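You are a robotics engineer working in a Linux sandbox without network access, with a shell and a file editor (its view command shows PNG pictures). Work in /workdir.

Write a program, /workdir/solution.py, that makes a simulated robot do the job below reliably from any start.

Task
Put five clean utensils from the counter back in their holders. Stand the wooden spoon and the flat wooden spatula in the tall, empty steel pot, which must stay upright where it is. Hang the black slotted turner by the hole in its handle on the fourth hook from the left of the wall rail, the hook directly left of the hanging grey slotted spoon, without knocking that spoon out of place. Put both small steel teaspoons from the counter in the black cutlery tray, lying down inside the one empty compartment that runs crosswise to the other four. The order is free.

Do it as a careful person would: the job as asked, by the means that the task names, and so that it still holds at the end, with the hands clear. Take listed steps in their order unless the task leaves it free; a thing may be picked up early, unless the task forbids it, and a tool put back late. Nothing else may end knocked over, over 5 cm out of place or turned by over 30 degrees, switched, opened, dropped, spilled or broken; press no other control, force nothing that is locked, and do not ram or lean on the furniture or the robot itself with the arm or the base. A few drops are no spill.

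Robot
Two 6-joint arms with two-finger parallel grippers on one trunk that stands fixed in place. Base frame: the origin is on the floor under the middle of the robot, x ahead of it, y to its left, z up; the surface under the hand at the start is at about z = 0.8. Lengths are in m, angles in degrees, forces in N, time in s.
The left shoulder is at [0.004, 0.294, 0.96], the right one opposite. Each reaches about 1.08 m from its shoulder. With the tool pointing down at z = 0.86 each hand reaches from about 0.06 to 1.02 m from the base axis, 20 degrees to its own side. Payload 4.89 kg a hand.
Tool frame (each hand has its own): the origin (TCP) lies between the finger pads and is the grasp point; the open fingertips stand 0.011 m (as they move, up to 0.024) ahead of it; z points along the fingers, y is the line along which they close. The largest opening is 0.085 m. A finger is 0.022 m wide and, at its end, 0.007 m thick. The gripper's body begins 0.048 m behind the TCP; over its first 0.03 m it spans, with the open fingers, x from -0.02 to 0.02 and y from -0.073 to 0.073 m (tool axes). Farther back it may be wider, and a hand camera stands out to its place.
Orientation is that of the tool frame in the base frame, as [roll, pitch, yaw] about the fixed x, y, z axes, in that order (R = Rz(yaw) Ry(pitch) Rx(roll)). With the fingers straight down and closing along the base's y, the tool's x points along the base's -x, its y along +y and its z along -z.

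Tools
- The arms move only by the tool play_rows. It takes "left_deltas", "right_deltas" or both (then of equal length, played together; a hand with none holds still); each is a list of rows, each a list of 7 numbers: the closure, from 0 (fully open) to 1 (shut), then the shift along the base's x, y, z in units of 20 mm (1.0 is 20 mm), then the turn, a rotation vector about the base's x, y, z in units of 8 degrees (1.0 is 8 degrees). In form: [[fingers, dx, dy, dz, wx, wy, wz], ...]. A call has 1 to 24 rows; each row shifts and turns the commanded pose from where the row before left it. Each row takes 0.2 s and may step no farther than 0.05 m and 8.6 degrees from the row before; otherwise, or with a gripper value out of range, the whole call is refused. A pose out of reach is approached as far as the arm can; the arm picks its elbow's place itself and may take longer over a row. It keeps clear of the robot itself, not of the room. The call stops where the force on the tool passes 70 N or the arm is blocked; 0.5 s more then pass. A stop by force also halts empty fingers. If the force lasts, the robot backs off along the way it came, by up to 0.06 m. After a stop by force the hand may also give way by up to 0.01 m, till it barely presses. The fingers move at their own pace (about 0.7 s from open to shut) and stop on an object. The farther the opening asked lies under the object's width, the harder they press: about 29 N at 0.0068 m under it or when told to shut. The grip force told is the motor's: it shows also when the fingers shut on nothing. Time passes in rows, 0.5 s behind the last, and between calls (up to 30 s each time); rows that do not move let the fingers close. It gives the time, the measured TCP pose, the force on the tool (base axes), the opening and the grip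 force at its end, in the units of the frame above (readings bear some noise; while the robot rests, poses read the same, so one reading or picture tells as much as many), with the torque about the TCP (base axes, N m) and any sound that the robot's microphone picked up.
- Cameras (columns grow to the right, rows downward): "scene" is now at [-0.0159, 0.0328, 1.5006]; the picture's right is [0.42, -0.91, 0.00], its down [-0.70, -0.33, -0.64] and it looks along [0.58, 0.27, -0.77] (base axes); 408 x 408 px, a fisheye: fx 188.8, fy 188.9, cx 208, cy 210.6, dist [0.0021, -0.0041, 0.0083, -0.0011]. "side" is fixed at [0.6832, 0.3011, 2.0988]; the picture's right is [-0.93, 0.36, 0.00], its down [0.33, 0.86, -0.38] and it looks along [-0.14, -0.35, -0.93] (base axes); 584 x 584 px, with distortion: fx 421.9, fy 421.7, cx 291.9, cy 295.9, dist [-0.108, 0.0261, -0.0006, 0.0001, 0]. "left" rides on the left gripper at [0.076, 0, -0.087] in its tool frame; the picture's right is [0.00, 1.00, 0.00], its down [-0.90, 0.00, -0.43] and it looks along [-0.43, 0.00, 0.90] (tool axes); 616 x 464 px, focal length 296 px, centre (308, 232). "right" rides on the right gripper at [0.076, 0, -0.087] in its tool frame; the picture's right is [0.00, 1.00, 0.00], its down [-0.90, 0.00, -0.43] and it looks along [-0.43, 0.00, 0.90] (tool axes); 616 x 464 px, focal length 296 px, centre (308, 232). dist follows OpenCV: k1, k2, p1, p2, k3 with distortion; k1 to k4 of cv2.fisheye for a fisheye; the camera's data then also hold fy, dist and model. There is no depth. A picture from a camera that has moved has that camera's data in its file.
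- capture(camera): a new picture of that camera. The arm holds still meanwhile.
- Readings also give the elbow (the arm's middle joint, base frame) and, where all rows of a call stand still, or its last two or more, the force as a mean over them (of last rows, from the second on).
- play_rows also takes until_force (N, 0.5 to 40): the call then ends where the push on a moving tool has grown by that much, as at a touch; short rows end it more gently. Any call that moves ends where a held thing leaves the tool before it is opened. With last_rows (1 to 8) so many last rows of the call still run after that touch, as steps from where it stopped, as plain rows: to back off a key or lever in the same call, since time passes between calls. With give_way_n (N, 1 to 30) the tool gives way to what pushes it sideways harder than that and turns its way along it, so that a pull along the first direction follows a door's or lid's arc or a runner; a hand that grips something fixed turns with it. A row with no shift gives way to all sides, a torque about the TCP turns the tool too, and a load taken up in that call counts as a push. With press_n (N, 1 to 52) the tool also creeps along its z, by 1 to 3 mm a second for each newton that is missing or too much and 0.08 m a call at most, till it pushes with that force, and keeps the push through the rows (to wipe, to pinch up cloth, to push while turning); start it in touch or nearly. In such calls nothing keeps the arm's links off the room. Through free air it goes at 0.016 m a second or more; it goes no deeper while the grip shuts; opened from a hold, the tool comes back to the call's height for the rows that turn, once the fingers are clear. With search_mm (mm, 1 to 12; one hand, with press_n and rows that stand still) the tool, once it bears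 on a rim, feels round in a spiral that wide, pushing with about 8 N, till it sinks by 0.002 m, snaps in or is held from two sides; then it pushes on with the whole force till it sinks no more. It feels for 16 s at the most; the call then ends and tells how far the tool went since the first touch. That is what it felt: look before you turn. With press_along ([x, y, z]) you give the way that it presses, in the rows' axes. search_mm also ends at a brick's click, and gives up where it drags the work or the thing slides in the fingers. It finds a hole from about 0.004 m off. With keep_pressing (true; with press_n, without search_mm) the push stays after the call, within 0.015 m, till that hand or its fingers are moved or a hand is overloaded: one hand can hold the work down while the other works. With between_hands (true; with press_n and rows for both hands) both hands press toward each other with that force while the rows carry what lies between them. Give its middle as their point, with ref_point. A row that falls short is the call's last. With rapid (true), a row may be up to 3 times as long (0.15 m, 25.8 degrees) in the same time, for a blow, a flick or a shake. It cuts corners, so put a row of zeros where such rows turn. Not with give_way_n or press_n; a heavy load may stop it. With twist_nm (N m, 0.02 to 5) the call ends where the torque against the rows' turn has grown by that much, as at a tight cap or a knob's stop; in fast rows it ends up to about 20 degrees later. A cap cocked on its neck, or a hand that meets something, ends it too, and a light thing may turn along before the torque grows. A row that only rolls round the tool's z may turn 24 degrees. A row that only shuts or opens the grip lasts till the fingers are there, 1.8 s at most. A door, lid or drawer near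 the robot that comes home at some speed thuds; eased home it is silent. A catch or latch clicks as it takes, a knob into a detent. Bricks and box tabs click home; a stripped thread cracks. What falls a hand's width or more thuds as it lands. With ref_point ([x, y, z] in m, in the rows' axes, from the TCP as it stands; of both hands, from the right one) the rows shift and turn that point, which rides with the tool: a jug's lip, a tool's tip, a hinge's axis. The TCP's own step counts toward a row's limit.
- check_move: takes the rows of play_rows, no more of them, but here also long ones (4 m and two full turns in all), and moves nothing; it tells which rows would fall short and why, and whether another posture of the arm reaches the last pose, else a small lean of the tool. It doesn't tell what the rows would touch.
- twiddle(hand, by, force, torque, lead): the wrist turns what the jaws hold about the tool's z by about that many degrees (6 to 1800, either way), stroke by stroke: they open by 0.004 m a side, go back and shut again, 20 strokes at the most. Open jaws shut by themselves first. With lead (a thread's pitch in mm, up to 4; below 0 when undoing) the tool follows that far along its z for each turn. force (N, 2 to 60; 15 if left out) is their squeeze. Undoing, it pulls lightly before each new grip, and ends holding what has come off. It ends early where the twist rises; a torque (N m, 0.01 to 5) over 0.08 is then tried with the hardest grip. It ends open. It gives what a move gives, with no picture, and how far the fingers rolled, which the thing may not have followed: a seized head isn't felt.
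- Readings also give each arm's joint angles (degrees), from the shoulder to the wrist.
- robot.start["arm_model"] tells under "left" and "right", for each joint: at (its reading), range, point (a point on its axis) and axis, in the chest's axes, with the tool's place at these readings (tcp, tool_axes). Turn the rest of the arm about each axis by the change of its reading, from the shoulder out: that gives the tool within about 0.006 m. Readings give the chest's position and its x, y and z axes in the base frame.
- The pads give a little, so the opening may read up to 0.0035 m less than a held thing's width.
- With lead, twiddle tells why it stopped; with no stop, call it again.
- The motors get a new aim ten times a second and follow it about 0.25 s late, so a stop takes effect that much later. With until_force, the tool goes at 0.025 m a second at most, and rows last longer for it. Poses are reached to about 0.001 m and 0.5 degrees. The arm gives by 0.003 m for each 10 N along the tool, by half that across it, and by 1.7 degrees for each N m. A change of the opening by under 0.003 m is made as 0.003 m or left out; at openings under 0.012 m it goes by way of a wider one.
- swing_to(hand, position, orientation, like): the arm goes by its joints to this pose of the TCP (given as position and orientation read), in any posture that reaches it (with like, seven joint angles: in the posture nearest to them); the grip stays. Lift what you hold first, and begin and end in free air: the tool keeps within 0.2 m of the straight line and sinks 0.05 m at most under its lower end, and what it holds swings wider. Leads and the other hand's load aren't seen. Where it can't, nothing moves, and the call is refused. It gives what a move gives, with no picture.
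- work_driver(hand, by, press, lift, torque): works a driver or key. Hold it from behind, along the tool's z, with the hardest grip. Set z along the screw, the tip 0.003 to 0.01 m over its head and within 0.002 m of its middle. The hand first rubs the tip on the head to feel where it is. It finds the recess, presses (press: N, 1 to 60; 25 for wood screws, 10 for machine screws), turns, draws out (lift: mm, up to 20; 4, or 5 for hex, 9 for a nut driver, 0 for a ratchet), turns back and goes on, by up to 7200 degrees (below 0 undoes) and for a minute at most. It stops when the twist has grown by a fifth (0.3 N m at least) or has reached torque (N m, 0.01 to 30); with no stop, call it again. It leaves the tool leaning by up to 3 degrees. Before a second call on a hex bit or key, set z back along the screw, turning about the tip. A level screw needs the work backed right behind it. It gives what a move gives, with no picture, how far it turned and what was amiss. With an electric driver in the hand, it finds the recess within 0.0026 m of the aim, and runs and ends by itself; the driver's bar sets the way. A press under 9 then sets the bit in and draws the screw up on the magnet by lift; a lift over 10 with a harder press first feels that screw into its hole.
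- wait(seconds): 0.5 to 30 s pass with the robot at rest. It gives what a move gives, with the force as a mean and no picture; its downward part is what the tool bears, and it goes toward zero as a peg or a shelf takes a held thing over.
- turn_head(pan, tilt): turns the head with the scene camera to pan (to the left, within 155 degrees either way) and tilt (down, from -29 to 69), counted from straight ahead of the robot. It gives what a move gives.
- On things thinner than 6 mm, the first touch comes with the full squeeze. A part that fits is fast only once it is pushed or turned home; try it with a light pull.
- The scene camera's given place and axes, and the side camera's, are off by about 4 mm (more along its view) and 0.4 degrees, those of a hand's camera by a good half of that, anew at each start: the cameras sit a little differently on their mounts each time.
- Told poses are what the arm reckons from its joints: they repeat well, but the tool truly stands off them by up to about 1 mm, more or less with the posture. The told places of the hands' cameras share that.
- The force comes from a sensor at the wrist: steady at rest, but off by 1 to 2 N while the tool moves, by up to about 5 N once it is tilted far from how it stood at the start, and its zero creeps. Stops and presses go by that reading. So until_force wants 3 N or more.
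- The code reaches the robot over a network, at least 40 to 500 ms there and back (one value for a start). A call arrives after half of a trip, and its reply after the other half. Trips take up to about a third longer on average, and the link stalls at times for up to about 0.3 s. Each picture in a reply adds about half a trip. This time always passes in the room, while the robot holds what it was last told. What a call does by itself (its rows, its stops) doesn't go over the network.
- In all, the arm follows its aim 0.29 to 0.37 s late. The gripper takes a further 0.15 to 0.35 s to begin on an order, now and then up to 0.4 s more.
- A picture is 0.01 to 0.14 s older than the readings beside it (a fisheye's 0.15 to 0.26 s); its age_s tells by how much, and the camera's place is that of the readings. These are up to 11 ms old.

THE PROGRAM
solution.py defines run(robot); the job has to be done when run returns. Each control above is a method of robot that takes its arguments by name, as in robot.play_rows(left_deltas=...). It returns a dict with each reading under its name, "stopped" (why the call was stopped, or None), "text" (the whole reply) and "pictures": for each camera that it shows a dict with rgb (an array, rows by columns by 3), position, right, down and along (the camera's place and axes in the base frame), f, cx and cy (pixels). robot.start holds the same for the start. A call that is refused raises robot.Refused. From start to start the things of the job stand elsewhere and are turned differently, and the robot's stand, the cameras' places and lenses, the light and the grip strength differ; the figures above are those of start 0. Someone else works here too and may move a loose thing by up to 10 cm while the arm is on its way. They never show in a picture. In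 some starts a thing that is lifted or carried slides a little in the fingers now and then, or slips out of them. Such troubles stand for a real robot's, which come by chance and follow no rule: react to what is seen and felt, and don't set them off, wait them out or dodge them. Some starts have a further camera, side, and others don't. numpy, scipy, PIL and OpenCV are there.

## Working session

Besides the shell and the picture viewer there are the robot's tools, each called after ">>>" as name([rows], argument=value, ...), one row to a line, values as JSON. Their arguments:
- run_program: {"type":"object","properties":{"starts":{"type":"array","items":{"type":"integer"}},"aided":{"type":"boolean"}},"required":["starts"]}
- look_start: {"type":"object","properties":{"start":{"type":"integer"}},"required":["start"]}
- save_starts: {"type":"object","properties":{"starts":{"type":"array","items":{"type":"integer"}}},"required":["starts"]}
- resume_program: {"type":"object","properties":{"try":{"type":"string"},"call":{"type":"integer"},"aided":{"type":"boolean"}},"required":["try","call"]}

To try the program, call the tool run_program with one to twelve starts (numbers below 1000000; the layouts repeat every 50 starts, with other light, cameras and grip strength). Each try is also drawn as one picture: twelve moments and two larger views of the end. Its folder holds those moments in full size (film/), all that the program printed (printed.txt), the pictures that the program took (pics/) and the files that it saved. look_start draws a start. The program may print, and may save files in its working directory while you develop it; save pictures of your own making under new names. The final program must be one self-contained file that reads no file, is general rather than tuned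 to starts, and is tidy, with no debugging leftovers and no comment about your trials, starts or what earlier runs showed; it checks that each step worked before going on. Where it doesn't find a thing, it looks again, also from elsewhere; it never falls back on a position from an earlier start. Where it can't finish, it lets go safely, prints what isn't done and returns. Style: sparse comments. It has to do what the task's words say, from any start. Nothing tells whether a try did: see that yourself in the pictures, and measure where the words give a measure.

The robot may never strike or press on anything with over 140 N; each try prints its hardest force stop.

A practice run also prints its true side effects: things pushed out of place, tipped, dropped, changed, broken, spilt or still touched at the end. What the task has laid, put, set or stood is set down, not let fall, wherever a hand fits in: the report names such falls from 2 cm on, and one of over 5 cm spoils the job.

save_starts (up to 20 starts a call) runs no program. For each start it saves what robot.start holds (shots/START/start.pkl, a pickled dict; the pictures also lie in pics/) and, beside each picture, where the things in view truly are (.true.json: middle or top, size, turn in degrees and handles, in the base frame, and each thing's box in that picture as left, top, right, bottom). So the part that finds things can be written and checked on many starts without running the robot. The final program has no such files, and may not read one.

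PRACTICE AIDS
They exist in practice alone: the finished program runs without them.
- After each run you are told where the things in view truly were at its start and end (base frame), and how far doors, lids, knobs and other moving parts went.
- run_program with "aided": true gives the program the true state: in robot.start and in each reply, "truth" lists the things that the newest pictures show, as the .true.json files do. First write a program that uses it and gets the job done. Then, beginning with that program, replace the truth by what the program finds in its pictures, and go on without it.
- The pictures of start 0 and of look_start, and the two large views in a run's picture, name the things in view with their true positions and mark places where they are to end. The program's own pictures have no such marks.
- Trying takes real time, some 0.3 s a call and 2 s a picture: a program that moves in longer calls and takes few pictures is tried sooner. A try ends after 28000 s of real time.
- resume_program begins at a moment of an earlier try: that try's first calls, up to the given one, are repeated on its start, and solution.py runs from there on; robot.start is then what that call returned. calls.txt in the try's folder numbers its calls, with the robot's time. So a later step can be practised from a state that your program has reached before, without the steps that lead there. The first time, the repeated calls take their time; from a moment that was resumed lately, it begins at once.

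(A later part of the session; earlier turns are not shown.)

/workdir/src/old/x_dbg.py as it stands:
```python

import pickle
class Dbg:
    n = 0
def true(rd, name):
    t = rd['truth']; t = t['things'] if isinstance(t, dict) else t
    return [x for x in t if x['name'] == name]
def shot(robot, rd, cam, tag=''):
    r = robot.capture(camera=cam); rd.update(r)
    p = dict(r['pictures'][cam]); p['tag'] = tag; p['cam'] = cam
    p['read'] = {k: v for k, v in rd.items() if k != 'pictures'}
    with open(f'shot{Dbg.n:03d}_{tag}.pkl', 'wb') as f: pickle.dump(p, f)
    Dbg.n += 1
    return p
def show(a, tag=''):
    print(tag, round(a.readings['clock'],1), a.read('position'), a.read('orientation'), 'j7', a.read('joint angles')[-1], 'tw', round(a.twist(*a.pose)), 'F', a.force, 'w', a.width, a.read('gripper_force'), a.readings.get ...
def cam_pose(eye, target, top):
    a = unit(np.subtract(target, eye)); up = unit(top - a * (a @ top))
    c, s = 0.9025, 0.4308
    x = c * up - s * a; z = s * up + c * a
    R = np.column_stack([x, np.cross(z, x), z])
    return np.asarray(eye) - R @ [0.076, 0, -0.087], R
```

```bash
cd /workdir; cat src/c_shapes.py src/d_view.py src/e_grasp.py
```

```text
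# ---------------------------------------------------------------- what things look like (mm)

class Shape:
    """An outline, as parts that must all show, each a list of strokes with the thing to their left.
    Polarity says how surely the thing is brighter (up to 1) or darker (down to -1) than what is behind it."""

    def __init__(self, parts, channel='grey', polarity=0.0, step=0.002, R=np.eye(3)):
        points, tangents, labels = [], [], []
        for label, strokes in enumerate(parts):
            for stroke in strokes:
                stroke = np.asarray(stroke, float) @ R.T / 1000
                run = np.r_[0, np.cumsum(np.linalg.norm(np.diff(stroke, axis=0), axis=1))]
                at = np.linspace(0, run[-1], max(int(run[-1] / step), 3) + 1)
                knots = np.column_stack([np.interp(at, run, column) for column in stroke.T])
                chords = np.diff(knots, axis=0)
                points.append(knots[:-1] + chords / 2)
                tangents.append(chords / np.linalg.norm(chords, axis=1, keepdims=True))
                labels += [label] * len(chords)
        self.points, self.tangents, self.labels = np.vstack(points), np.vstack(tangents), np.array(labels)
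        self.reach = np.linalg.norm(self.points[:, :2], axis=1).max()
        self.round = np.linalg.norm(self.points[:, :2], axis=1).min() > 0.9 * self.reach
        self.channel, self.weights = channel, (polarity, 1 - abs(polarity))

    def at(self, pose):
        return self.points @ spin(Z * -pose[3]) + pose[:3]


def sides(sections, sight=-Z):
    """Both edges of a body along x as seen along sight; sections are (x, half width, half thickness, height)."""
    x, wide, thick, height = np.array(sections, float).T
    _, ny, nz = unit(np.cross(X, sight))
    extent = np.hypot(wide * ny, thick * nz) + 1e-9
    middle = np.column_stack([x, 0 * x, height])
    aside = np.column_stack([0 * x, wide ** 2 * ny / extent, thick ** 2 * nz / extent])
    return [middle - aside, (middle + aside)[::-1]]


def oval(centre, length, width, thickness, height):
    t = np.radians(np.linspace(165, 0, 23))
    return [(centre + length * c, width * s, thickness * s, height) for c, s in zip(np.cos(t), np.sin(t))]


def ridge(line, width, sight=-Z):
    """Both edges of a thin bar along a line of points."""
    line = np.array(line, float)
    aside = np.cross(sight, np.gradient(line, axis=0))
    aside *= width / 2 / np.linalg.norm(aside, axis=1, keepdims=True)
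    return [line + aside, (line - aside)[::-1]]


def ring(radius, width, height):
    quarters = [[bearing(a) * (radius - width / 2) + Z * height for a in range(q, q + 91, 6)] for q in range(0, 360, 90)]
    return Shape([ridge(quarter, width) for quarter in quarters], polarity=0.5, step=0.004)


class Utensil:
    """A kind of utensil. Its body runs along x towards the head; it may be gripped at the spots (m along x), tilted
    by (pitch, roll), with the camera turned by one of the flips from the head's side; the first of each is best."""

    def __init__(self, name, body, looks, cell, least, spots, tilts, flips=(0,), slots=()):
        self.name, self.body, self.looks = name, [np.array(part, float) for part in body], looks
        self.cell, self.least, self.spots, self.tilts, self.flips = cell, least, spots, tilts, flips
        self.lying = Shape([*map(sides, body[:-1]), sides(body[-1]) + list(slots)], *looks)

    def section(self, spot):
        """Width and height of the middle at a spot, in m."""
        table = np.vstack(self.body) / 1000
        return 2 * np.interp(spot, table[:, 0], table[:, 1]), np.interp(spot, table[:, 0], table[:, 3])

    def outline(self, R, sight, anchor, last=np.inf, looks=None, step=0.002):
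        """The body up to x = last, turned by R and seen along sight, from a point on it."""
        parts = [part[part[:, 0] <= last] - 1000 * np.array([anchor[0], 0, 0, anchor[2]]) for part in self.body]
        return Shape([sides(part, R.T @ sight) for part in parts if len(part) > 1], *(looks or self.looks), step, R)


TEASPOON = Utensil(
    'teaspoon',
    [[(-70, 0, 0, 1), (-68, 3.2, 1, 1), (-60, 4.2, 1, 1), (-40, 3.7, 1, 3), (-15, 3, 1, 7), (5, 2.2, 1, 11), (20, 2.2, 1, 13)],
     oval(46, 24, 14.5, 1, 10.5)],
    ('steel', 0.6), 0.0015, 0.45, (-0.01, -0.019, 0.0),
    [(0, 0), (0, 8), (0, -8), (0, 15), (0, -15), (15, 0), (-15, 0)], flips=(0, 180))
SPOON = Utensil(
    'wooden spoon',
    [[(-150, 0, 0, 6), (-148, 5, 4, 6), (-143, 7, 5.5, 6), (-10, 6.2, 5.5, 6), (64, 5.8, 5.5, 6)], oval(107, 43.5, 24.5, 4, 8)],
    ('wood', 0.7), 0.003, 0.55, (-0.055, -0.035, -0.075, -0.095), [(0, 0), (0, 10), (0, -10)])
SPATULA = Utensil(
    'wooden spatula',
    [[(-151, 0, 0, 6), (-148, 7, 4, 6), (-139, 9.7, 5.5, 6), (-126, 9, 5.5, 6), (-112, 6.8, 5.5, 6), (-10, 6.2, 5.2, 6),
      (73, 5.7, 5, 6)], [(75, 6, 3, 5), (103, 28.5, 4, 6), (144, 28.5, 1, 10), (149, 0, 0, 10)]],
    ('wood', 0.7), 0.003, 0.55, SPOON.spots, SPOON.tilts)
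TURNER = Utensil(
    'turner',
    [[(-168, 0, 0, 8), (-167.5, 3.3, 2.5, 8), (-166, 6.3, 4.3, 8), (-162, 10, 6, 8.2), (-155, 12.2, 7, 8.5),
      (-135, 12.7, 7.7, 9.3), (-110, 12.3, 7.6, 10.3), (-80, 10.5, 7, 11.5), (-44, 8, 6, 13)],
     [(-42, 4, 3, 13), (0, 4, 3, 17), (48, 4, 3, 10)],
     [(60, 22, 1, 7), (85, 36, 1, 4), (150, 40, 1, 2), (161, 32, 1, 2), (163, 0, 0, 2)]],
    ('grey', 0.0), 0.0025, 0.3, (-0.057, -0.067), [(-25, 0), (-15, 0)],
    slots=[edge for y in (-20, -6.6, 6.6, 20) for edge in ridge([(90, y, 4), (141, y, 2)], 4)])
HOLE = np.array([-0.155, 0, 0.0085])
FOOT = np.array([0.15, 0, 0.005])

TRAY = Shape([[edge for y in (-177, 177) for edge in ridge([(-125, y, 50), (125, y, 50)], 6)],
              [edge for x in (-142, 142) for edge in ridge([(x, -160, 50), (x, 160, 50)], 6)],
              ridge([(-130, 105, 44), (130, 105, 44)], 3),
              [edge for x in (-68, 0, 68) for edge in ridge([(x, -165, 44), (x, 100, 44)], 3)]], polarity=0.3, step=0.005)
COMPARTMENT = np.array([0, 0.138, 0.004])
POT, BOWL, DISH = ring(63, 5.5, 116), ring(112, 6, 64), ring(84, 4, 28)
SCALES = Shape([[[(-99, -87, 15), (99, -87, 15)]], [[(111, -75, 15), (111, 75, 15)]],
                [[(99, 87, 15), (-99, 87, 15)]], [[(-111, 75, 15), (-111, -75, 15)]]], polarity=1.0, step=0.004)


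def hook_shape(sight):
    """A rail hook from its free tip: prong, stem and, from the side, the seat between them."""
    prong = [(0, 0, 0), (1.3, 0, -12.4), (2.2, 0, -15.4), (4.6, 0, -18), (8.3, 0, -19)]
    seat = [(8.3, 0, -19), (21.5, 0, -19), (25, 0, -18), (27.6, 0, -15.5), (28.5, 0, -12)]
    stem = [(28.5, 0, -12), (28.5, 0, 28)]
    lines = (prong, seat, stem) if abs(sight[1]) > 0.5 else (prong[:3], stem)
    return Shape([ridge(line, 3.5, sight) for line in lines], 'fine', step=0.001)


def finger_shape(R):
    """The open fingers' pads as their own camera sees them."""
    strokes = [[(-11, 42.5, -18), (-11, 42.5, 5)], [(-7, 42.5, 11), (7, 42.5, 11)], [(9.8, 43.5, 9.8), (9.8, 48.5, 9.8)],
               [(11, 49.5, 6), (11, 49.5, 1)]]
    return Shape([[np.array(stroke)[::-side] * [1, side, 1] for stroke in strokes] for side in (1, -1)], 'grey', -1.0, 0.0007, R)


# ---------------------------------------------------------------- seeing

def edge_field(image, blur, knee):
    """Per pixel the way to the brighter side, as a vector that is the longer, up to 1, the clearer the edge."""
    smooth = cv2.GaussianBlur(image, (0, 0), blur)
    slope = np.dstack([cv2.Sobel(smooth, cv2.CV_32F, *order, scale=blur / 8) for order in ((1, 0), (0, 1))])
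    return slope / (np.linalg.norm(slope, axis=2, keepdims=True) + knee)


class View:
    """A hand camera's picture. Poses of shapes in it are (x, y, z, angle about an axis)."""

    def __init__(self, picture, offset, opening=None):
        self.origin = np.array(picture['position']) + offset
        self.axes = np.array([picture[key] for key in ('right', 'down', 'along')], float)
        self.f, self.centre = picture['f'], np.array([picture['cx'], picture['cy']]) - 0.5
        rgb = picture['rgb'].astype(np.float32)
        self.clear = np.ones(rgb.shape[:2], np.float32)
        if opening is not None:
            self.mask_fingers(opening)
        plain = rgb.mean(2)
        grey = np.log(plain + 12)
        ground = rgb[(self.clear > 0) & (plain <= np.median(plain[self.clear > 0]))].mean(0) + 5
        wood = np.clip((rgb[..., 0] - rgb[..., 2] * ground[0] / ground[2]) / 60, 0, None)
        self.images = {'grey': grey, 'wood': wood, 'steel': grey - np.minimum(wood, 1.2), 'fine': plain / 500}
        self.fields = {}

    def mask_fingers(self, opening):
        half, tip = opening / 2, tip_ahead(opening)
        slabs = [[(0.011, half - 0.001, half + 0.009, tip), (0.012, half - 0.001, half + 0.016, tip - 0.04)],
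                 [(0.018, half - 0.001, half + 0.03, tip - 0.04), (0.022, half - 0.001, 0.076, -0.07)]]
        for slab in slabs:
            for side in (1, -1):
                corners = np.array([(end * x, side * y, z) for x, *ys, z in slab for y in ys for end in (1, -1)])
                seen = (corners - CAMERA) @ CAMERA_AXES.T
                pixels = self.centre + self.f * seen[:, :2] / seen[:, 2:]
                cv2.fillConvexPoly(self.clear, cv2.convexHull(pixels.astype(np.int32)), 0)
        self.clear[-18:] = 0

    def blank(self, points):
        """Hides the middle of a thing that has been counted."""
        for image in self.images.values():
            cv2.fillConvexPoly(image, cv2.convexHull(np.rint(self.project(points)).astype(np.int32)), 0)
        self.fields = {}

    def project(self, points):
        seen = (points - self.origin) @ self.axes.T
        return self.centre + self.f * seen[..., :2] / np.maximum(seen[..., 2:], 1e-3)

    def sample(self, image, pixels):
        grid = np.clip(pixels, -9, 9999).astype(np.float32).reshape(-1, pixels.shape[-2], 2)
        return cv2.remap(image, grid, None, cv2.INTER_LINEAR).reshape(pixels.shape[:-1] + image.shape[2:])

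    def agreement(self, shape, poses, blur, axis=Z):
        """For each pose, how well each point of the outline lies along an edge."""
        key = shape.channel, blur
        if key not in self.fields:
            self.fields[key] = edge_field(self.images[shape.channel], blur, 0.03) * self.clear[..., None]
        turns = spin(poses[:, 3:] * -axis)
        points = shape.points @ turns + poses[:, None, :3]
        pixels = self.project(points)
        along = self.project(points + 0.0005 * shape.tangents @ turns) - pixels
        edges = self.sample(self.fields[key], pixels)
        strength = np.hypot(edges[..., 0], edges[..., 1])
        cosine = edges[..., 0] * along[..., 1] - edges[..., 1] * along[..., 0]
        cosine /= strength * np.hypot(along[..., 0], along[..., 1]) + 1e-9
        return strength * (shape.weights[0] * cosine + shape.weights[1] * (2 * cosine ** 2 - 1))

    def parts(self, shape, pose, axis=Z):
        """For each part its mean agreement and the share of it that is in sight."""
        def pixels(points):
            return self.project(points @ spin(axis * -pose[3]) + pose[:3])

        agree = self.agreement(shape, pose[None], 1.0, axis)[0]
        seen = self.sample(self.clear, pixels(shape.points))
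        if shape.channel == 'steel':
            around = [shape.points + gap * np.cross(shape.tangents, Z) for gap in (0.004, 0.007, 0.01)]
            shades = self.sample(self.images['steel'], pixels(np.array([shape.points * [1, 0.4, 1], *around])))
            agree = (agree + seen * np.tanh((shades[0] - shades[1:].max(0)) / 0.3)) / 2
        sizes, in_sight = np.bincount(shape.labels), np.bincount(shape.labels, seen)
        return np.bincount(shape.labels, agree) / np.maximum(in_sight, 0.4 * sizes), in_sight / sizes

    def score(self, shape, pose, axis=Z, whole=True):
        """From 0 (chance) to 1, held down by the weakest part. Unless whole, parts out of sight do not count."""
        parts, shares = self.parts(shape, pose, axis)
        parts = parts if whole else parts[shares > 0.3]
        return (parts.min() + parts.mean()) / 2 if len(parts) else 0.0

    def search(self, shape, area, cell, count):
        """Likely poses of a shape that lies on the counter, within area (x0, x1, y0, y1)."""
        pad = int(shape.reach / cell) + 2
        xs, ys = (np.arange(area[i] - pad * cell, area[i + 1] + pad * cell, cell) for i in (0, 2))
        height = COUNTER + shape.points[:, 2].mean()
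        pixels = self.project(np.stack([*np.meshgrid(xs, ys), np.full((len(ys), len(xs)), height)], -1))
        blur = 0.35 * cell * self.f / (self.origin[2] - height)
        field = edge_field(self.sample(cv2.GaussianBlur(self.images[shape.channel], (0, 0), blur), pixels), 0.8, 0.03)
        field = (field[..., 1] - 1j * field[..., 0]) * cv2.erode(self.sample(self.clear, pixels), np.ones((5, 5)))
        size = [cv2.getOptimalDFTSize(n) for n in field.shape]
        spectra = [fft.fft2(harmonic, size) for harmonic in (field, field ** 2 / (abs(field) + 1e-6))]
        best = np.full((len(ys) - 2 * pad, len(xs) - 2 * pad), -np.inf, np.float32)
        best_yaw = np.zeros_like(best)
        for yaw in np.arange(0, 360, 360 if shape.round else np.degrees(1.3 * cell / shape.reach)):
            turn = spin(Z * -yaw)
            spots = np.rint((shape.points @ turn)[:, 1::-1] / cell).astype(int)
            tangents = shape.tangents @ turn @ [1, 1j, 0]
            total = 0
            for power, (weight, spectrum) in enumerate(zip(shape.weights, spectra), 1):
                if weight:
                    stencil = np.zeros(size, np.complex64)
                    np.add.at(stencil, tuple(spots.T), weight * tangents ** power)
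                    total = total + spectrum * fft.fft2(stencil).conj()
            match = fft.ifft2(total).real[pad:len(ys) - pad, pad:len(xs) - pad]
            best_yaw[match > best] = yaw
            best = np.maximum(best, match)
        peaks = np.argwhere(best == ndimage.maximum_filter(best, int(0.02 / cell)))
        peaks = peaks[np.argsort(-best[tuple(peaks.T)])[:count]]
        return [self.settle(shape, (xs[j + pad], ys[i + pad], COUNTER, best_yaw[i, j])) for i, j in peaks]

    def settle(self, shape, pose, span=0.0):
        """The best fitting pose on the counter near the given one."""
        moves = [X, Y] if shape.round else [X, Y, turning(shape.reach)]
        return fit([self], shape, pose, moves, [span] * len(moves))


def turning(radius):
    """The move of a pose's angle that carries a point at this radius by one metre."""
    return 0, 0, 0, np.degrees(1 / radius)


def fit(views, shape, pose, moves, spans=(), axis=Z):
    """Varies a pose by the moves till the outline fits best, after a scan over the spans (m) of the moves."""
    def best(trials, blur):
        chunks = np.array_split(trials, len(trials) // 3000 + 1)
        return np.concatenate([sum(view.agreement(shape, chunk, blur, axis).sum(1) for view in views) for chunk in chunks]).argmax()

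    def mix(ranges):
        return np.stack(np.meshgrid(*ranges), -1).reshape(-1, len(moves)) @ moves

    moves = np.array([np.r_[move, 0][:4] for move in moves])
    pose = np.r_[pose, 0.0][:4]
    pixel = np.linalg.norm(views[0].origin - pose[:3]) / views[0].f
    if any(spans):
        trials = pose + mix([np.linspace(-span, span, 2 * int(span / pixel / 2) + 1) * (span > 2 * pixel) for span in spans])
        pose = trials[best(trials, 1.5)]
    steps = mix([(0, -pixel, pixel)] * len(moves))
    for blur, size in ((1.5, 1), (1.0, 0.5), (1.0, 0.2)):
        for _ in range(6):
            step = best(pose + size * steps, blur)
            if step == 0:
                break
            pose = pose + size * steps[step]
    return pose



def find(views, shape, cell, least):
    """Places on the counter where a shape shows well in some view, by how much all views support them."""
    found = []
    for view in views:
        x, y, _ = view.origin
        for place in view.search(shape, (max(x - 0.08, 0.17), min(x + 0.34, 0.9), y - 0.3, y + 0.3), cell, 4):
            if view.score(shape, place) > least:
                scores = np.array([other.score(shape, other.settle(shape, place)) for other in views])
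                found.append((view.score(shape, place) + np.maximum(scores - 0.3, 0).sum(), place))
    return sorted(found, key=lambda entry: -entry[0])


# ---------------------------------------------------------------- grasps

def hand_outline(opening):
    """Points on the gripper and its camera, and where the fingertips close, in the tool's frame."""
    half, tip = opening / 2, tip_ahead(opening)
    corners = np.array([(0.011, 0, tip), (0.011, half + 0.007, tip), (0.011, half + 0.013, tip - 0.008),
                        (0.012, half + 0.013, tip - 0.04), (0.018, half + 0.031, tip - 0.051), (0.02, 0.072, -0.07),
                        (0.03, 0.06, -0.1)])
    flank = np.vstack([np.linspace(a, b, int(np.linalg.norm(b - a) / 0.006) + 2) for a, b in zip(corners, corners[1:])])
    camera = list(product(np.linspace(-0.06, 0.1, 17), (-0.02, 0, 0.02), [-0.082]))
    return np.vstack([camera, *(flank * (x, y, 1) for x, y in product((-1, 0, 1), (-1, 1)))])


class Grasp:
    """A way to take a lying utensil. p and R tell where the utensil's frame then stands in the tool's frame."""

    def __init__(self, arm, utensil, place, choice):
        flip, spot, (pitch, roll) = choice
        self.arm, self.utensil, self.place, self.choice = arm, utensil, place, choice
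        self.heading = place[3] + flip
        self.width, height = utensil.section(spot)
        self.opening = self.width + (0.016 if roll else 0.02)
        self.slack = 0.0007 if roll else 0.0018
        R = tool(self.heading, pitch, roll)
        hand = hand_outline(self.opening) @ R.T
        depth = (height + hand[:, 2].min()) / R[2, 2]
        self.touch = place[:3] + spot * bearing(place[3]) + Z * height - depth * R[:, 2], R
        self.hand = self.touch[0] + hand
        self.R = tool(flip, pitch).T
        self.p = Z * (depth + self.slack) - self.R @ (spot, 0, height)

    def merit(self, obstacles):
        """The room round the hand in mm, up to what is plenty, less what the choice costs."""
        _, spot, tilt = self.choice
        above = np.maximum(self.hand[:, 2:] - obstacles[:, 2], 0)
        room = np.hypot(cdist(self.hand[:, :2], obstacles[:, :2]), above).min(initial=0.012)
        cost = 0.15 * np.abs(np.subtract(tilt, self.utensil.tilts[0])).sum() + 50 * abs(spot - self.utensil.spots[0])
        return 1000 * room - cost - abs(self.arm.twist(*self.touch)) / 200

    def pose(self, point):
        """Where a point of the held utensil is, and how the utensil is turned."""
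        p, R = self.arm.pose
        return p + R @ (self.p + self.R @ point), R @ self.R

    def hand_for(self, point, p, R):
        """The tool's pose that brings a point of the utensil to p, with the utensil turned by R."""
        R = R @ self.R.T
        return p - R @ (self.p + self.R @ point), R

    def sight(self, view, anchor, spans, least, **outline):
        """Corrects p and R from a picture. Spans (m): along, across and above the utensil, and its pivoting."""
        at, R = self.pose(anchor)
        shape = self.utensil.outline(R, unit(at - view.origin), anchor, **outline)
        moves = [move for move, span in zip([*R.T, turning(shape.reach)], spans) if span]
        pose = fit([view], shape, at, moves, [span for span in spans if span], R[:, 1])
        if view.score(shape, pose, R[:, 1], whole=False) < least:
            return False
        R = spin(R[:, 1] * pose[3]) @ R
        p, hand = self.arm.pose
        self.p, self.R = hand.T @ (pose[:3] - R @ anchor - p), hand.T @ R
        return True
```

```bash
cd /workdir; cat src/f_job.py; cat src/x_dbg.py
```

```text
# ---------------------------------------------------------------- the job

HOOK_SPACING = 0.093
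HUNG = np.array([0.016, 0, -0.0205])
# The hole's way along the hook: mm from the tip in x and z, and the handle's greatest angle from upright.
THREAD = [(0.6, -6, 76), (1.4, -9, 68), (2.4, -11.8, 61), (3.9, -13.9, 50), (5.4, -15.2, 42), (7, -16.4, 33),
          (9.4, -17.8, 21), (12.4, -18.6, 10), (14, -19.5, 2)]
SURVEY = [(0.27, 0.2), (0.42, 0.3), (0.54, 0.14), (0.27, -0.2), (0.52, -0.22), (0.4, -0.01)]
WIDER_SURVEY = [(0.33, 0.48), (0.36, -0.42)]


class Job:
    def __init__(self, robot):
        readings = dict(robot.start)
        self.troubles = Setback, robot.Refused
        self.arms = self.left, self.right = Arm(robot, readings, 'left'), Arm(robot, readings, 'right')
        self.surveys, self.stale = 0, True
        self.fixtures, self.lying, self.doubts, self.misses = {}, [], [], Counter()
        self.hook = self.filled_end = self.lean = None

    def park(self):
        for arm in sorted(self.arms, key=lambda arm: -arm.sign * arm.pose[0][1]):
            arm.park()

    def nearer_arm(self, p):
        return self.left if p[1] > 0 else self.right

    # Finding things

    def find_hook(self):
        """Finds the hook left of the hanging spoon. The pale wall also shows how each camera sits to its fingers."""
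        views = []
        for arm, y in ((self.right, -0.1), (self.left, 0.2)):
            arm.travel(np.array([0.58, y + 0.03 * np.sin(2 * self.surveys), 1.36]), tool(180, -80))
            view, (p, R) = arm.look(masked=False), arm.pose
            fingers = finger_shape(R)
            seen = fit([view], fingers, p, R.T, [0.007] * 3)
            if view.score(fingers, seen) > 0.3:
                view.origin += p - seen[:3]
                arm.camera_offset += R.T @ (p - seen[:3])
            view.mask_fingers(arm.width)
            views.append(view)
        coarse, fine = (TURNER.outline(dipped(180, 90), X, HOLE, -44, ('grey', -1.0), step) for step in (0.006, 0.001))
        hole = fit(views, coarse, (0.91, -0.14, 1.4), [2 * X, Y, 2 * Z], [0.05, 0.22, 0.05])
        hole = fit(views, fine, hole, [X, Y, Z])
        if min(view.score(fine, hole) for view in views) > 0.5:
            self.hook = hole[:3] + (-0.0177, HOOK_SPACING, 0.0204)

    def survey(self, kinds):
        """Looks over the counter, each time from other places."""
        if self.hook is None:
            self.find_hook()
        shift = bearing(140 * self.surveys) * 0.04 * (self.surveys > 0)
        views = []
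        for arm in self.arms:
            self.arms[arm is self.left].park()
            spots = [spot for spot in SURVEY + WIDER_SURVEY * (self.surveys > 1) if self.nearer_arm(spot) is arm]
            views += [arm.look_down(shift + (*spot, TRAVEL + 0.087)) for spot in spots]
        self.park()
        self.surveys += 1
        for shape in (TRAY, POT, BOWL, DISH, SCALES):
            for _, place in find(views, shape, 0.004, 0.45)[:1]:
                self.fixtures[shape] = place
        found = [(support, kind, place) for kind in kinds for support, place in find(views, kind.lying, kind.cell, kind.least)]
        self.lying = []
        for _, kind, place in sorted(found, key=lambda entry: -entry[0] / (1 + self.doubted(entry[2]))):
            taken = [other.lying.at(there) for other, there in self.lying]
            overlaps = any((cdist(kind.lying.at(place), points).min(1) < 0.012).mean() > 0.5 for points in taken)
            listed = sum(other is kind for other, _ in self.lying)
            if not overlaps and not self.in_tray(place) and listed < 1 + (kind is TEASPOON):
                self.lying.append((kind, place))
        self.stale = False

    def doubted(self, place):
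        return sum(np.linalg.norm(place[:2] - doubt[:2]) < 0.02 for doubt in self.doubts)

    def in_tray(self, place):
        tray = self.fixtures.get(TRAY)
        return tray is not None and (abs((place - tray)[:3] @ spin(Z * tray[3])) < (0.15, 0.185, 1)).all()

    def fixture(self, shape, view=None):
        """A holder's place, measured anew if a view is given."""
        if shape not in self.fixtures:
            raise Setback('the holder was not found')
        if view:
            place = view.settle(shape, self.fixtures[shape], 0.012)
            if view.score(shape, place, whole=False) < 0.25:
                raise Setback('the holder is not where it was')
            self.fixtures[shape] = place
        return self.fixtures[shape]

    # Taking up and putting back

    def plan(self, utensil, place, arms):
        things = [*self.fixtures.items(), *((kind.lying, there) for kind, there in self.lying)]
        obstacles = np.vstack([shape.at(there) for shape, there in things])
        obstacles = obstacles[np.linalg.norm(obstacles[:, :2] - place[:2], axis=1) < 0.25]
        choices = product(utensil.flips, utensil.spots, utensil.tilts)
        grasps = [Grasp(arm, utensil, place, choice) for choice in choices for arm in arms]
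        grasps = [grasp for grasp in grasps if grasp.arm.reaches(grasp.touch[0] + Z * 0.18, grasp.touch[1])]
        if not grasps:
            raise Setback(f'the {utensil.name} is out of reach')
        return max(grasps, key=lambda grasp: grasp.merit(obstacles) - 2 * arms.index(grasp.arm)
                   - 6 * self.misses[utensil, grasp.choice])

    def confirm(self, utensil, place, view, whole):
        """The utensil's place in a closer view. Where only a part shows, its place lengthwise is left as it was."""
        if whole:
            seen = view.settle(utensil.lying, place, 0.012)
        else:
            seen = fit([view], utensil.lying, place, [bearing(place[3] + 90), turning(utensil.lying.reach)], [0.005] * 2)
        if view.score(utensil.lying, seen, whole=whole) < utensil.least:
            self.doubts.append(place)
            raise Setback(f'the {utensil.name} is not where it was')
        return seen

    def miss(self, grasp, reason):
        self.misses[grasp.utensil, grasp.choice] += 1
        return Setback(f'{reason} at the {grasp.utensil.name}')

    def take(self, kinds, arms=None):
        """Picks up a utensil of one of the kinds, looking at it twice on the way down."""
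        listed = [i for kind in kinds for i, entry in enumerate(self.lying) if entry[0] is kind]
        if not listed:
            raise Setback(f'no {" or ".join(kind.name for kind in kinds)} is in sight')
        utensil, place = self.lying.pop(listed[0])
        grasp = self.plan(utensil, place, arms or sorted(self.arms, key=lambda arm: arm is not self.nearer_arm(place)))
        arm = grasp.arm
        eye = place[:3] + bearing(grasp.heading) * (utensil.lying.reach - 0.035) + Z * 0.28
        place = self.confirm(utensil, place, arm.look_down(eye, grasp.heading), whole=True)
        grasp = self.plan(utensil, place, [arm])
        p, R = grasp.touch
        arm.move(p + Z * 0.15, R)
        arm.grip(grasp.opening)
        if arm.feel(p + Z * 0.06, R, pace=0.11):
            raise self.miss(grasp, 'something is in the way')
        grasp = Grasp(arm, utensil, self.confirm(utensil, place, arm.look(), whole=False), grasp.choice)
        p, R = grasp.touch
        if not arm.feel(p + Z * 0.008, R, pace=0.11):
            arm.feel(p - Z * 0.005, R)
        if arm.pose[0][2] > p[2] + 0.003:
            raise self.miss(grasp, 'a finger came down on something')
        arm.shift(Z * grasp.slack)
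        arm.grip(0)
        if not grasp.width / 2 < arm.width < grasp.width + 0.008:
            arm.grip(grasp.opening)
            raise self.miss(grasp, 'the grip failed')
        arm.load = grasp
        arm.rise(0.96)
        return arm

    def recover(self):
        """Lays what is still held back where it came from and clears the hands."""
        self.stale = True
        for arm in self.arms:
            try:
                if arm.holding:
                    grasp = arm.load
                    p, R = grasp.hand_for(np.zeros(3), grasp.place[:3], dipped(grasp.place[3], 0))
                    arm.rise(TRAVEL if arm.pose[1][2, 2] > -0.85 else 0.96)
                    arm.move(p + Z * 0.15, R, pace=0.7)
                    arm.feel(p - Z * 0.005, R, pace=0.08)
                    arm.release(0.014)
            except self.troubles as trouble:
                print(f'While putting back: {trouble}')
            if not arm.holding:
                arm.load = None
        for arm in self.arms:
            if not arm.load:
                arm.rise(0.99)
                arm.park()

    # The turner

    def sight_hook(self):
        """Pins down the hook's tip with the right camera from the front and the left one from the side."""
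        if self.hook is None:
            raise Setback('the hanging spoon was not found')
        self.right.travel(self.hook + (-0.14, 0, -0.015), tool(180, -58))
        front = self.right.look()
        self.right.move((0.55, -0.15, 1.2), tool(180, -25))
        self.left.travel(*camera_at(self.hook + (-0.115, 0.195, -0.04), self.hook + (-0.003, 0, -0.005)))
        side, tip = self.left.look(), self.hook
        for view, moves in ((front, [Y]), (side, [X, Z]), (front, [Y])):
            shape = hook_shape(unit(tip - view.origin))
            pose = fit([view], shape, tip, moves, [0.008] * len(moves))
            if view.score(shape, pose) < 0.05:
                raise Setback('the hook is not clear to see')
            tip = pose[:3]
        return tip

    def watch_handle(self, span):
        """Where the held turner's hole is, by the left camera."""
        grasp = self.right.load
        if not grasp.sight(self.left.look(), HOLE + X * 0.03, (span, 0, span, span / 2), 0.2, last=-80, looks=('fine', -1.0),
                           step=0.001):
            raise Setback('the turner has shifted in the fingers')
        return grasp.pose(HOLE)[0]

    def hang(self):
        tip = self.sight_hook()
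        arm = self.take([TURNER], [self.right])
        grasp = arm.load

        def hand(hole, angle, heading=0):
            return grasp.hand_for(HOLE, hole, dipped(180 + heading * np.clip((angle - 45) / 20, 0, 1), 92.5 - angle))

        def entry(angle):
            return tip + 0.007 * dipped(180, -angle)[:, 0]

        def approach():
            for angle, heading in product(range(76, 62, -2), (0, 6, 12)):
                if arm.reaches(*hand(entry(angle) + Z * 0.004, angle, heading)):
                    return angle, heading
            raise Setback('the hook is out of reach with this grip')

        def poise(nudge, angle, heading):
            for offset in ((-0.022, 0, 0.004), (0, 0, 0.004), 0, 0, 0, 0):
                if arm.feel(*hand(entry(angle) + nudge + offset, angle, heading), force=8, pace=0.11):
                    return False
                if np.linalg.norm(self.watch_handle(0.008) - entry(angle) - nudge) < 0.0012:
                    break
            return True

        def thread(nudge, angle, heading):
            way = [(entry(angle) + nudge, angle)]
            for x, z, limit in THREAD:
                hole, turn = tip + nudge + (x / 1000, 0, z / 1000), min(limit, angle)
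                turn = next((t for t in range(turn, turn + 12) if arm.reaches(*hand(hole, t, heading))), turn)
                jammed = arm.feel(*hand(hole, turn, heading), force=12, pace=0.1 if len(way) == 1 else 0.3)
                off = self.watch_handle(0.005) - hole
                if jammed or off[2] > 0.003 and len(way) < 3:
                    break
                way.append((hole, turn))
            else:
                if arm.feel(arm.pose[0] - Z * 0.009, arm.pose[1], force=3, pace=0.02):
                    return True
            for hole, turn in way[::-1]:
                arm.feel(*hand(hole, turn, heading), force=20, pace=0.3)
            return False

        angle, heading = approach()
        arm.move(*hand(tip + (-0.045, 0, 0), angle, heading), via=[hand(tip + (-0.12, 0, -0.08), angle, heading)], pace=0.7)
        self.watch_handle(0.022)
        grasp.sight(arm.look(), HOLE, (0, 0.005, 0, 0), 0.3, last=-110, looks=('grey', -1.0), step=0.001)
        for x, y in ((0, 0), (0, 1.4), (0, -1.4), (-1.5, 0), (1.5, 0)):
            nudge = np.array([x, y, 0]) / 1000
            angle, heading = approach()
            if poise(nudge, angle, heading) and thread(nudge, angle, heading):
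                arm.release(0.016)
                arm.shift(-0.1 * arm.pose[1][:, 2], pace=0.3)
                return
            self.watch_handle(0.012)
            arm.feel(*hand(entry(angle) + (0, 0, 0.004), angle, heading), force=20, pace=0.11)
        arm.shift(-0.05 * X)
        raise Setback('the turner did not go on the hook')

    def count_hung(self):
        if self.hook is None:
            return 0
        self.left.park()
        self.right.travel(np.array([0.6, self.hook[1], 1.36]), tool(180, -80))
        view, shape = self.right.look(), TURNER.outline(dipped(180, 90), X, HOLE, -44, ('grey', -1.0), 0.001)
        pose = fit([view], shape, self.hook + HUNG, [Y, Z, turning(0.1)], [0.012] * 3, X)
        return int(view.score(shape, pose, X) > 0.5)

    # The teaspoons

    def compartment(self, view=None):
        """The crosswise compartment's middle, and the heading along it towards the robot."""
        tray = self.fixture(TRAY, view)
        return tray[:3] + spin(Z * tray[3]) @ COMPARTMENT, 180 + wrap(2 * tray[3]) / 2

    def lay(self):
        middle, heading = self.compartment()
        arm = self.take([TEASPOON])
        grasp = arm.load
        flip = grasp.choice[0]
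        end = flip if self.filled_end is None else 180 - self.filled_end

        def hand():
            return grasp.hand_for(np.zeros(3), middle + 0.042 * bearing(heading + end), dipped(heading + flip + 5, 0))

        p, R = hand()
        along, here = bearing(heading), arm.pose[0]
        over = np.r_[p[:2], here[2]]
        arm.move(over, R, via=[(over + along * ((here - over) @ along), R)], pace=0.7)
        view = arm.look()
        middle, heading = self.compartment(view)
        grasp.sight(view, X * 0.04 * np.cos(np.radians(flip)), (0.025, 0, 0, 0), 0.25, looks=('grey', 0.0))
        p, R = hand()
        arm.move(p + Z * 0.065, R, pace=0.5)
        arm.feel(p - Z * 0.004, R, pace=0.07)
        if arm.pose[0][2] > p[2] + 0.016:
            raise Setback('the teaspoon does not go into the compartment')
        arm.shift(Z * 0.002)
        arm.release(0.008)
        arm.rise(0.96)
        self.filled_end = end

    def count_laid(self):
        """Counts by the length over which the compartment's plain floor is covered."""
        middle, heading = self.compartment()
        arm = min(self.arms, key=lambda arm: np.linalg.norm(arm.pose[0] - middle))
        view = arm.look_down(middle + 0.08 * bearing(heading) + Z * 0.28, heading)
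        grid = np.stack(np.meshgrid(np.arange(-0.122, 0.123, 0.002), np.arange(-0.02, 0.021, 0.001), [0.004]), -1)[:, :, 0]
        floor = view.sample(cv2.GaussianBlur(view.images['grey'], (0, 0), 1), view.project(middle + grid @ spin(Z * -heading)))
        covered = 0.002 * (np.ptp(floor, axis=0) > 0.45).sum()
        return int(np.digitize(covered, (0.09, 0.17)))

    # The wooden utensils

    def stand(self):
        """Leans the utensil, head down, the way it would slide to by itself; the second goes beside the first."""
        pot = self.fixture(POT)[:3] + Z * 0.004
        arm = self.take([SPATULA, SPOON], [self.right, self.left])
        grasp, watcher = arm.load, self.arms[arm is self.left]
        if self.lean is None:
            ways = [(azimuth(pot - arm.shoulder) + arm.sign * 8, 53, inset) for inset in (0.042, 0.034)]
        else:
            ways = [(self.lean + turn * arm.sign, 55, inset) for inset in (0.044, 0.034) for turn in (20, -20)]

        def hand(way, inset, height):
            return grasp.hand_for(FOOT, pot - inset * bearing(way[0]) + Z * height, dipped(180 + way[0], way[1]))

        arm.move(*hand(ways[0], 0.02, 0.2), pace=0.7)
        watcher.travel(*camera_at(pot + 0.26 * bearing(ways[0][0] - 80 * arm.sign) + Z * 0.4, pot + Z * 0.17))
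        for way in ways:
            view = watcher.look()
            pot = self.fixture(POT, view)[:3] + Z * 0.004
            if not grasp.sight(view, X * 0.06, (0.03, 0, 0.025, 0.03), 0.35):
                raise Setback(f'the {grasp.utensil.name} has shifted in the fingers')
            arm.move(*hand(way, 0.02, 0.15), pace=0.5)
            if not arm.feel(*hand(way, way[2], 0.03), force=3, pace=0.11):
                arm.feel(*hand(way, way[2], -0.012), force=3)
            if grasp.pose(FOOT)[0][2] < pot[2] + 0.02:
                arm.release(0.006)
                arm.grip(0.04)
                arm.shift(-0.1 * arm.pose[1][:, 2])
                self.lean = way[0] if self.lean is None else self.lean
                return
            arm.move(*hand(way, 0.02, 0.2), pace=0.3)
        raise Setback(f'the {grasp.utensil.name} does not go down into the pot')

    def count_stood(self):
        pot = self.fixture(POT)[:3]
        lean = azimuth(pot - self.right.shoulder) if self.lean is None else self.lean
        self.park()
        view = self.nearer_arm(pot).look_down(pot + 0.07 * bearing(lean) - X * 0.04 + Z * 0.46)
        R = dipped(180 + lean, 50)
        rim = pot + 0.052 * bearing(lean) + Z * 0.12
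        shape = SPOON.outline(R, unit(rim - view.origin), np.zeros(3), -10)
        for count in range(2):
            pose = fit([view], shape, rim, [R[:, 0], R[:, 1], turning(0.1)], [0.02, 0.045, 0.08])
            if view.score(shape, pose) < 0.35:
                return count
            view.blank(shape.at(pose))
        return 2

    # All of it

    def chore(self, kinds, wanted, do, count):
        """Repeats a step till the holder shows as many things as wanted. Returns how many it shows."""
        done = 0
        for _ in range(wanted + 5):
            try:
                if self.stale:
                    self.survey(kinds)
                do()
            except self.troubles as trouble:
                print(f'Setback: {trouble}')
                self.recover()
            try:
                done, before = count(), done
                self.stale |= done <= before
                self.park()
            except self.troubles as trouble:
                print(f'Setback: {trouble}')
                self.recover()
            if done >= wanted:
                break
        return done


def run(robot):
    job = Job(robot)
    chores = [('the turner on its hook', [TURNER, TEASPOON, SPATULA, SPOON], 1, job.hang, job.count_hung),
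              ('both teaspoons in the tray', [TEASPOON, SPATULA, SPOON], 2, job.lay, job.count_laid),
              ('the wooden spoon and spatula in the pot', [SPATULA, SPOON], 2, job.stand, job.count_stood)]
    for name, kinds, wanted, do, count in chores:
        try:
            done = job.chore(kinds, wanted, do, count) >= wanted
        except job.troubles as trouble:
            print(f'Setback: {trouble}')
            done = False
        print(f'{"Done" if done else "Not done"}: {name}')


import pickle, sys, time
class Dbg:
    n = 0; log = None; rd = None
def note(*a):
    if Dbg.log is None: Dbg.log = open('log.txt', 'w')
    print(*a, file=Dbg.log, flush=True)
np.set_printoptions(precision=4, suppress=True, linewidth=220)
def _caller(k=2):
    f = sys._getframe(k); names = []
    while f and len(names) < 3:
        n = f.f_code.co_name
        if n not in ('look_down', 'travel', 'shift', 'rise', 'release', '<genexpr>', '<listcomp>') and not n.startswith('_'): names.append(n)
        f = f.f_back
    return names
_look = Arm.look
def _look2(self, masked=True):
    v = _look(self, masked); tag = _caller()[0]
    p = dict(self.readings['pictures'][self.side]); p.update(tag=tag, cam=self.side, off=self.camera_offset.copy())
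    p['read'] = {k: x for k, x in self.readings.items() if k != 'pictures'}
    with open(f'shot{Dbg.n:03d}_{tag}.pkl', 'wb') as f: pickle.dump(p, f)
    v.idx = Dbg.n; note('shot', Dbg.n, tag, self.side); Dbg.n += 1
    return v
Arm.look = _look2
_play = Arm.play
def _play2(self, poses, **o):
    c = _caller()
    try: return _play(self, poses, **o)
    finally:
        r = self.readings
        note(f"{r['clock']:.0f}", self.side[0], '<'.join(c[:2]), self.pose[0], 'err', np.round((self.pose[0] - poses[-1][0]) * 1000, 1), 'F', self.read('contact_force'), 'w', self.width, 'j7', self.read('joint angles')[-1], (r['stopped'] or '')[:90], r.get('sound', '') or '')
Arm.play = _play2
_score = View.score
def _score2(self, shape, pose, axis=Z, whole=True):
    s = _score(self, shape, pose, axis, whole); c = _caller()
    if c[0] != 'find':
        if c[0] != 'count_laid' or s > 0.15: note('   score', '<'.join(c[:2]), round(float(s), 2), pose)
        with open('fits.pkl', 'ab') as f: pickle.dump((getattr(self, 'idx', -1), self.project(shape.points @ spin(axis * -pose[3]) + pose[:3]), s), f)
    return s
View.score = _score2
_find = find
def find(views, shape, cell, least):
    t = time.process_time(); r = _find(views, shape, cell, least); u = []
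    for s, p in r:
        if all(np.linalg.norm(p[:2] - q[:2]) > 0.02 for _, q in u): u.append((s, p))
    note('find', round(shape.reach, 3), round(time.process_time() - t, 1), *[f'{s:.2f}@({p[0]:.3f},{p[1]:.3f},{p[3]:.0f})' for s, p in u[:5]])
    return r
_plan = Job.plan
def _plan2(self, utensil, place, arms):
    g = _plan(self, utensil, place, arms)
    things = [*self.fixtures.items(), *((kind.lying, there) for kind, there in self.lying)]
    note('plan', utensil.name, place, g.arm.side, g.choice, round(g.merit(np.vstack([s.at(t) for s, t in things])), 1)); return g
Job.plan = _plan2
_sight = Grasp.sight
def _sight2(self, view, anchor, spans, least, **o):
    a, R = self.pose(anchor); ok = _sight(self, view, anchor, spans, least, **o); b, Q = self.pose(anchor)
    note('   sight', ok, np.round(R.T @ (b - a) * 1000, 1), round(spin_of(R.T @ Q)[1], 1), *(['hole', np.round(self.pose(HOLE)[0], 4)] if self.utensil is TURNER else [])); return ok
Grasp.sight = _sight2
_dig = np.digitize
class _NP:
    def __getattr__(s, k): return getattr(_np, k)
    def digitize(s, v, b): note('   covered', v); return _dig(v, b)
_np = np; np = _NP()
_print = print
def print(*a, **k):
    _print(*a, **k)
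    if 'file' not in k: note('PRINT', *a)
```

```bash
cd /workdir; ls runs; cat dev/lib.py dev/mf.py dev/lg.sh dev/fs.py; dev/lg.sh 014_start2 'stand|sight|shot' 170 | tail -60
```

```text
003_start0
004_start0
005_start0
006_start0
007_start0
008_start0
008_start1
008_start11
008_start15
008_start16
008_start20
008_start3
008_start33
008_start38
008_start4
008_start5
008_start7
009_start0
010_start0
011_start0
012_start0
013_start0
014_start1
014_start2
014_start3
014_start4
014_start5
014_start6
import sys, os, glob, pickle, time
sys.path.insert(0,'/workdir/dev')
import common
from common import truth, grid, save, load
for f in sorted(glob.glob('/workdir/src/[a-f]_*.py')): exec(compile(open(f).read(),f,"exec"))
def shots(d): return [pickle.load(open(f,'rb')) for f in sorted(glob.glob(f'/workdir/runs/{d}/shot*.pkl'))]
def view(p,off=np.zeros(3),mask=True): return View(p,Arm(None,p['read'],p['cam']).pose[1]@off,p['read'][p['cam']+'_gripper_width'] if mask else None)
def draw(im,v,shape,pose,col=(255,0,0),axis=Z,k=1,o=(0,0)):
    P=shape.points@spin(axis*pose[3]).T+pose[:3]
    for u in np.rint((v.project(P)-o+0.5)*k-0.5).astype(int):
        if 0<=u[0]<im.shape[1] and 0<=u[1]<im.shape[0]: im[u[1],u[0]]=col
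STARTS=[0,1,3,4,5,7,11,15,16,20,33,38]
def goal(T,name): return np.array([t for t in T if t['name']==name and 'top' in t][0]['top'])
def calib(p):
    v=view(p,mask=False); P,R=Arm(None,p['read'],p['cam']).pose
    q=fit([v],finger_shape(R),P,R.T,[0.007]*3); return -R.T@(q[:3]-P)
def oview(p,mask=True): return view(p,p['off'],mask)
def shot(d,i): return pickle.load(open(glob.glob(f'/workdir/runs/{d}/shot{i:03d}*.pkl')[0],'rb'))
np.set_printoptions(precision=3,suppress=True,linewidth=200)
import re
def confirms(run,name):
    """(shot, pose, whole) of the confirm steps for a utensil"""
    out=[]; cur=None; idx=None; n=0
    for l in open(f'/workdir/runs/{run}/log.txt'):
        if l.startswith('plan '): cur=l[5:l.index(' [')]
        if l.startswith('shot '): idx=int(l.split()[1])
        if 'confirm<take' in l and cur==name:
            p=shot(run,idx); out.append((idx,p,np.array(l[l.index('[')+1:l.index(']')].split(),float),p['read'][p['cam']+'_gripper_width']>.08))
    return out
"""mf.py cols scale RUN:idx[:zoom] ..."""
import sys,subprocess
from common import *
cols=int(sys.argv[1]); ims=[]
for t in sys.argv[3:]:
    r,i=t.split(':',1); subprocess.run(['python3','/workdir/dev/fs.py',r,i,'1',sys.argv[2]],check=True); ims.append(cv2.imread('/workdir/view/a.png')[...,::-1])
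save('a',grid(ims,cols))
#!/bin/sh
# brief log
grep -E "${2:-^PRINT|^plan|covered|confirm|sight_hook<|count_(hung|stood)<|fixture<|sight<(stand|lay)}" /workdir/runs/$1/log.txt | grep -v '^[0-9]' | sed 's/   score //; s/<[a-z_]* / /; s/  */ /g' | cut -c1-${3:-110}
"""fs.py RUN idx[:zoom],... cols [scale]: shots with fitted outlines; zoom crops round the last outline"""
import sys
from common import *
d=glob.glob(f'/workdir/runs/{sys.argv[1]}')[0]; cols=int(sys.argv[3]); sc=float(sys.argv[4]) if len(sys.argv)>4 else 1
fits=[]
if os.path.exists(d+'/fits.pkl'):
    f=open(d+'/fits.pkl','rb')
    while True:
        try: fits.append(pickle.load(f))
        except EOFError: break
ims=[]
for tok in sys.argv[2].split(','):
    i,*z=tok.split(':'); i=int(i); k=float(z[0]) if z else 1
    p=pickle.load(open(glob.glob(f'{d}/shot{i:03d}*.pkl')[0],'rb')); im=(255*(p['rgb']/255.)**0.75).astype(np.uint8)
    F=[x for x in fits if x[0]==i and (x[2]>0.25 or not p['tag'].startswith('count_laid'))]; o=np.zeros(2,int)
    if z:
        w,h=int(616/k),int(464/k); c=F[-1][1].mean(0) if F else np.array([308,232])
        o=np.clip(c-[w/2,h/2],0,[616-w,464-h]).astype(int); im=cv2.resize(im[o[1]:o[1]+h,o[0]:o[0]+w],(616,464),interpolation=cv2.INTER_CUBIC)
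    im=cv2.resize(im,None,fx=sc,fy=sc,interpolation=cv2.INTER_AREA) if sc!=1 else im.copy()
    for _,px,s in F:
        for u in np.rint((px-o+0.5)*k*sc-0.5).astype(int):
            if 0<=u[0]<im.shape[1] and 0<=u[1]<im.shape[0]: im[u[1],u[0]]=(255,0,0)
    cv2.putText(im,f"{i} {p['tag']} "+' '.join(f'{x[2]:.2f}' for x in F[:4]),(3,14),0,0.45,(255,255,0),1); ims.append(im)
save('a',grid(ims,cols))
 sight True [ 0.3 -0. 0.9] -0.9 hole [ 0.8832 -0.0548 1.4026]
shot 25 watch_handle left
sight 0.68 [ 0.8863 -0.0556 1.372 0. ]
 sight True [ 0.6 -0. -0.4] -0.0 hole [ 0.8861 -0.0556 1.402 ]
shot 26 count_hung right
shot 27 take right
shot 28 take right
shot 29 count_laid right
shot 30 survey left
shot 31 survey left
shot 32 survey left
shot 33 survey right
shot 34 survey right
shot 35 survey right
shot 36 take left
shot 37 take left
shot 38 lay left
sight 0.38 [ 0.2995 -0.0963 0.9304 0. ]
 sight True [ 6.5 -0. 0. ] -0.0
shot 39 count_laid left
shot 40 take right
shot 41 take right
shot 42 count_laid right
shot 43 survey left
shot 44 survey left
shot 45 survey left
shot 46 survey left
shot 47 survey right
shot 48 survey right
shot 49 survey right
shot 50 survey right
shot 51 take right
shot 52 take right
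shot 53 count_laid right
shot 54 survey left
shot 55 survey left
shot 56 survey left
shot 57 survey left
shot 58 survey right
shot 59 survey right
shot 60 survey right
shot 61 survey right
shot 62 take right
shot 63 take right
shot 64 stand left
fixture 0.71 [0.5529 0.2205 0.8 0. ]
sight 0.39 [ 0.6107 0.2712 1.076 18.5894]
 sight True [-27.1 0. -30.3] 18.6
shot 65 stand left
fixture 0.69 [0.5461 0.2182 0.8 0. ]
sight 0.49 [0.5652 0.2322 1.0431 0.6587]
 sight True [36.6 0. -1.3] 0.7
shot 66 count_stood left
shot 67 take right
shot 68 take right
shot 69 stand left
fixture 0.55 [0.5484 0.2202 0.8 0. ]
sight 0.72 [ 0.5777 0.2306 1.0744 -0.3335]
 sight True [0.7 0. 1.6] -0.3
shot 70 count_stood left
```

```bash
cd /workdir; for s in 1 3 4 5 6; do dev/lg.sh 014_start$s '^shot.*stand |sight<stand|^   sight' 100 | grep -A2 'shot.*stand' | grep -v '^--' | tr '\n' ' '; echo; done; cd dev; python3 mf.py 2 1 014_start2:64 014_start2:65 014_start2:69 014_start1:$(ls ../runs/014_start1/ | grep '_stand.pkl' | head -1 | cut -c5-7)
```

```text
shot 97 stand left sight 0.53 [0.546 0.2847 1.0651 0. ]  sight True [9.7 0. 0.5] -0.0 shot 101 stand left sight 0.71 [ 0.5502 0.2812 1.0741 -0.8842]  sight True [3.6 0. 2.6] -0.9 
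shot 37 stand left sight 0.71 [0.5888 0.1866 1.0665 1.2536]  sight True [ 7. 0. -2.3] 1.3 shot 50 stand left sight 0.66 [ 0.5909 0.1747 1.0701 -0.3317]  sight True [ 5.5 -0. 0. ] -0.3 
shot 96 stand left sight 0.46 [0.5218 0.3071 1.0653 0.388 ]  sight True [ 8.3 -0. -0.9] 0.4 shot 100 stand left sight 0.75 [ 0.5275 0.2982 1.0721 -0.5983]  sight True [3.1 0. 1.3] -0.6 
shot 65 stand left sight 0.39 [0.5562 0.2046 1.0481 0. ]  sight True [30.5 -0. 0. ] 0.0 shot 69 stand left sight 0.76 [0.5731 0.2063 1.0714 0.8839]  sight True [ 4. 0. -1.9] 0.9 
shot 115 stand left sight 0.51 [0.4693 0.2957 1.0678 0.0906]  sight True [ 5.5 0. -0.2] 0.1 shot 130 stand left sight 0.78 [0.4773 0.2858 1.0717 0.0964]  sight True [ 2.5 -0. 0.3] 0.1 
```

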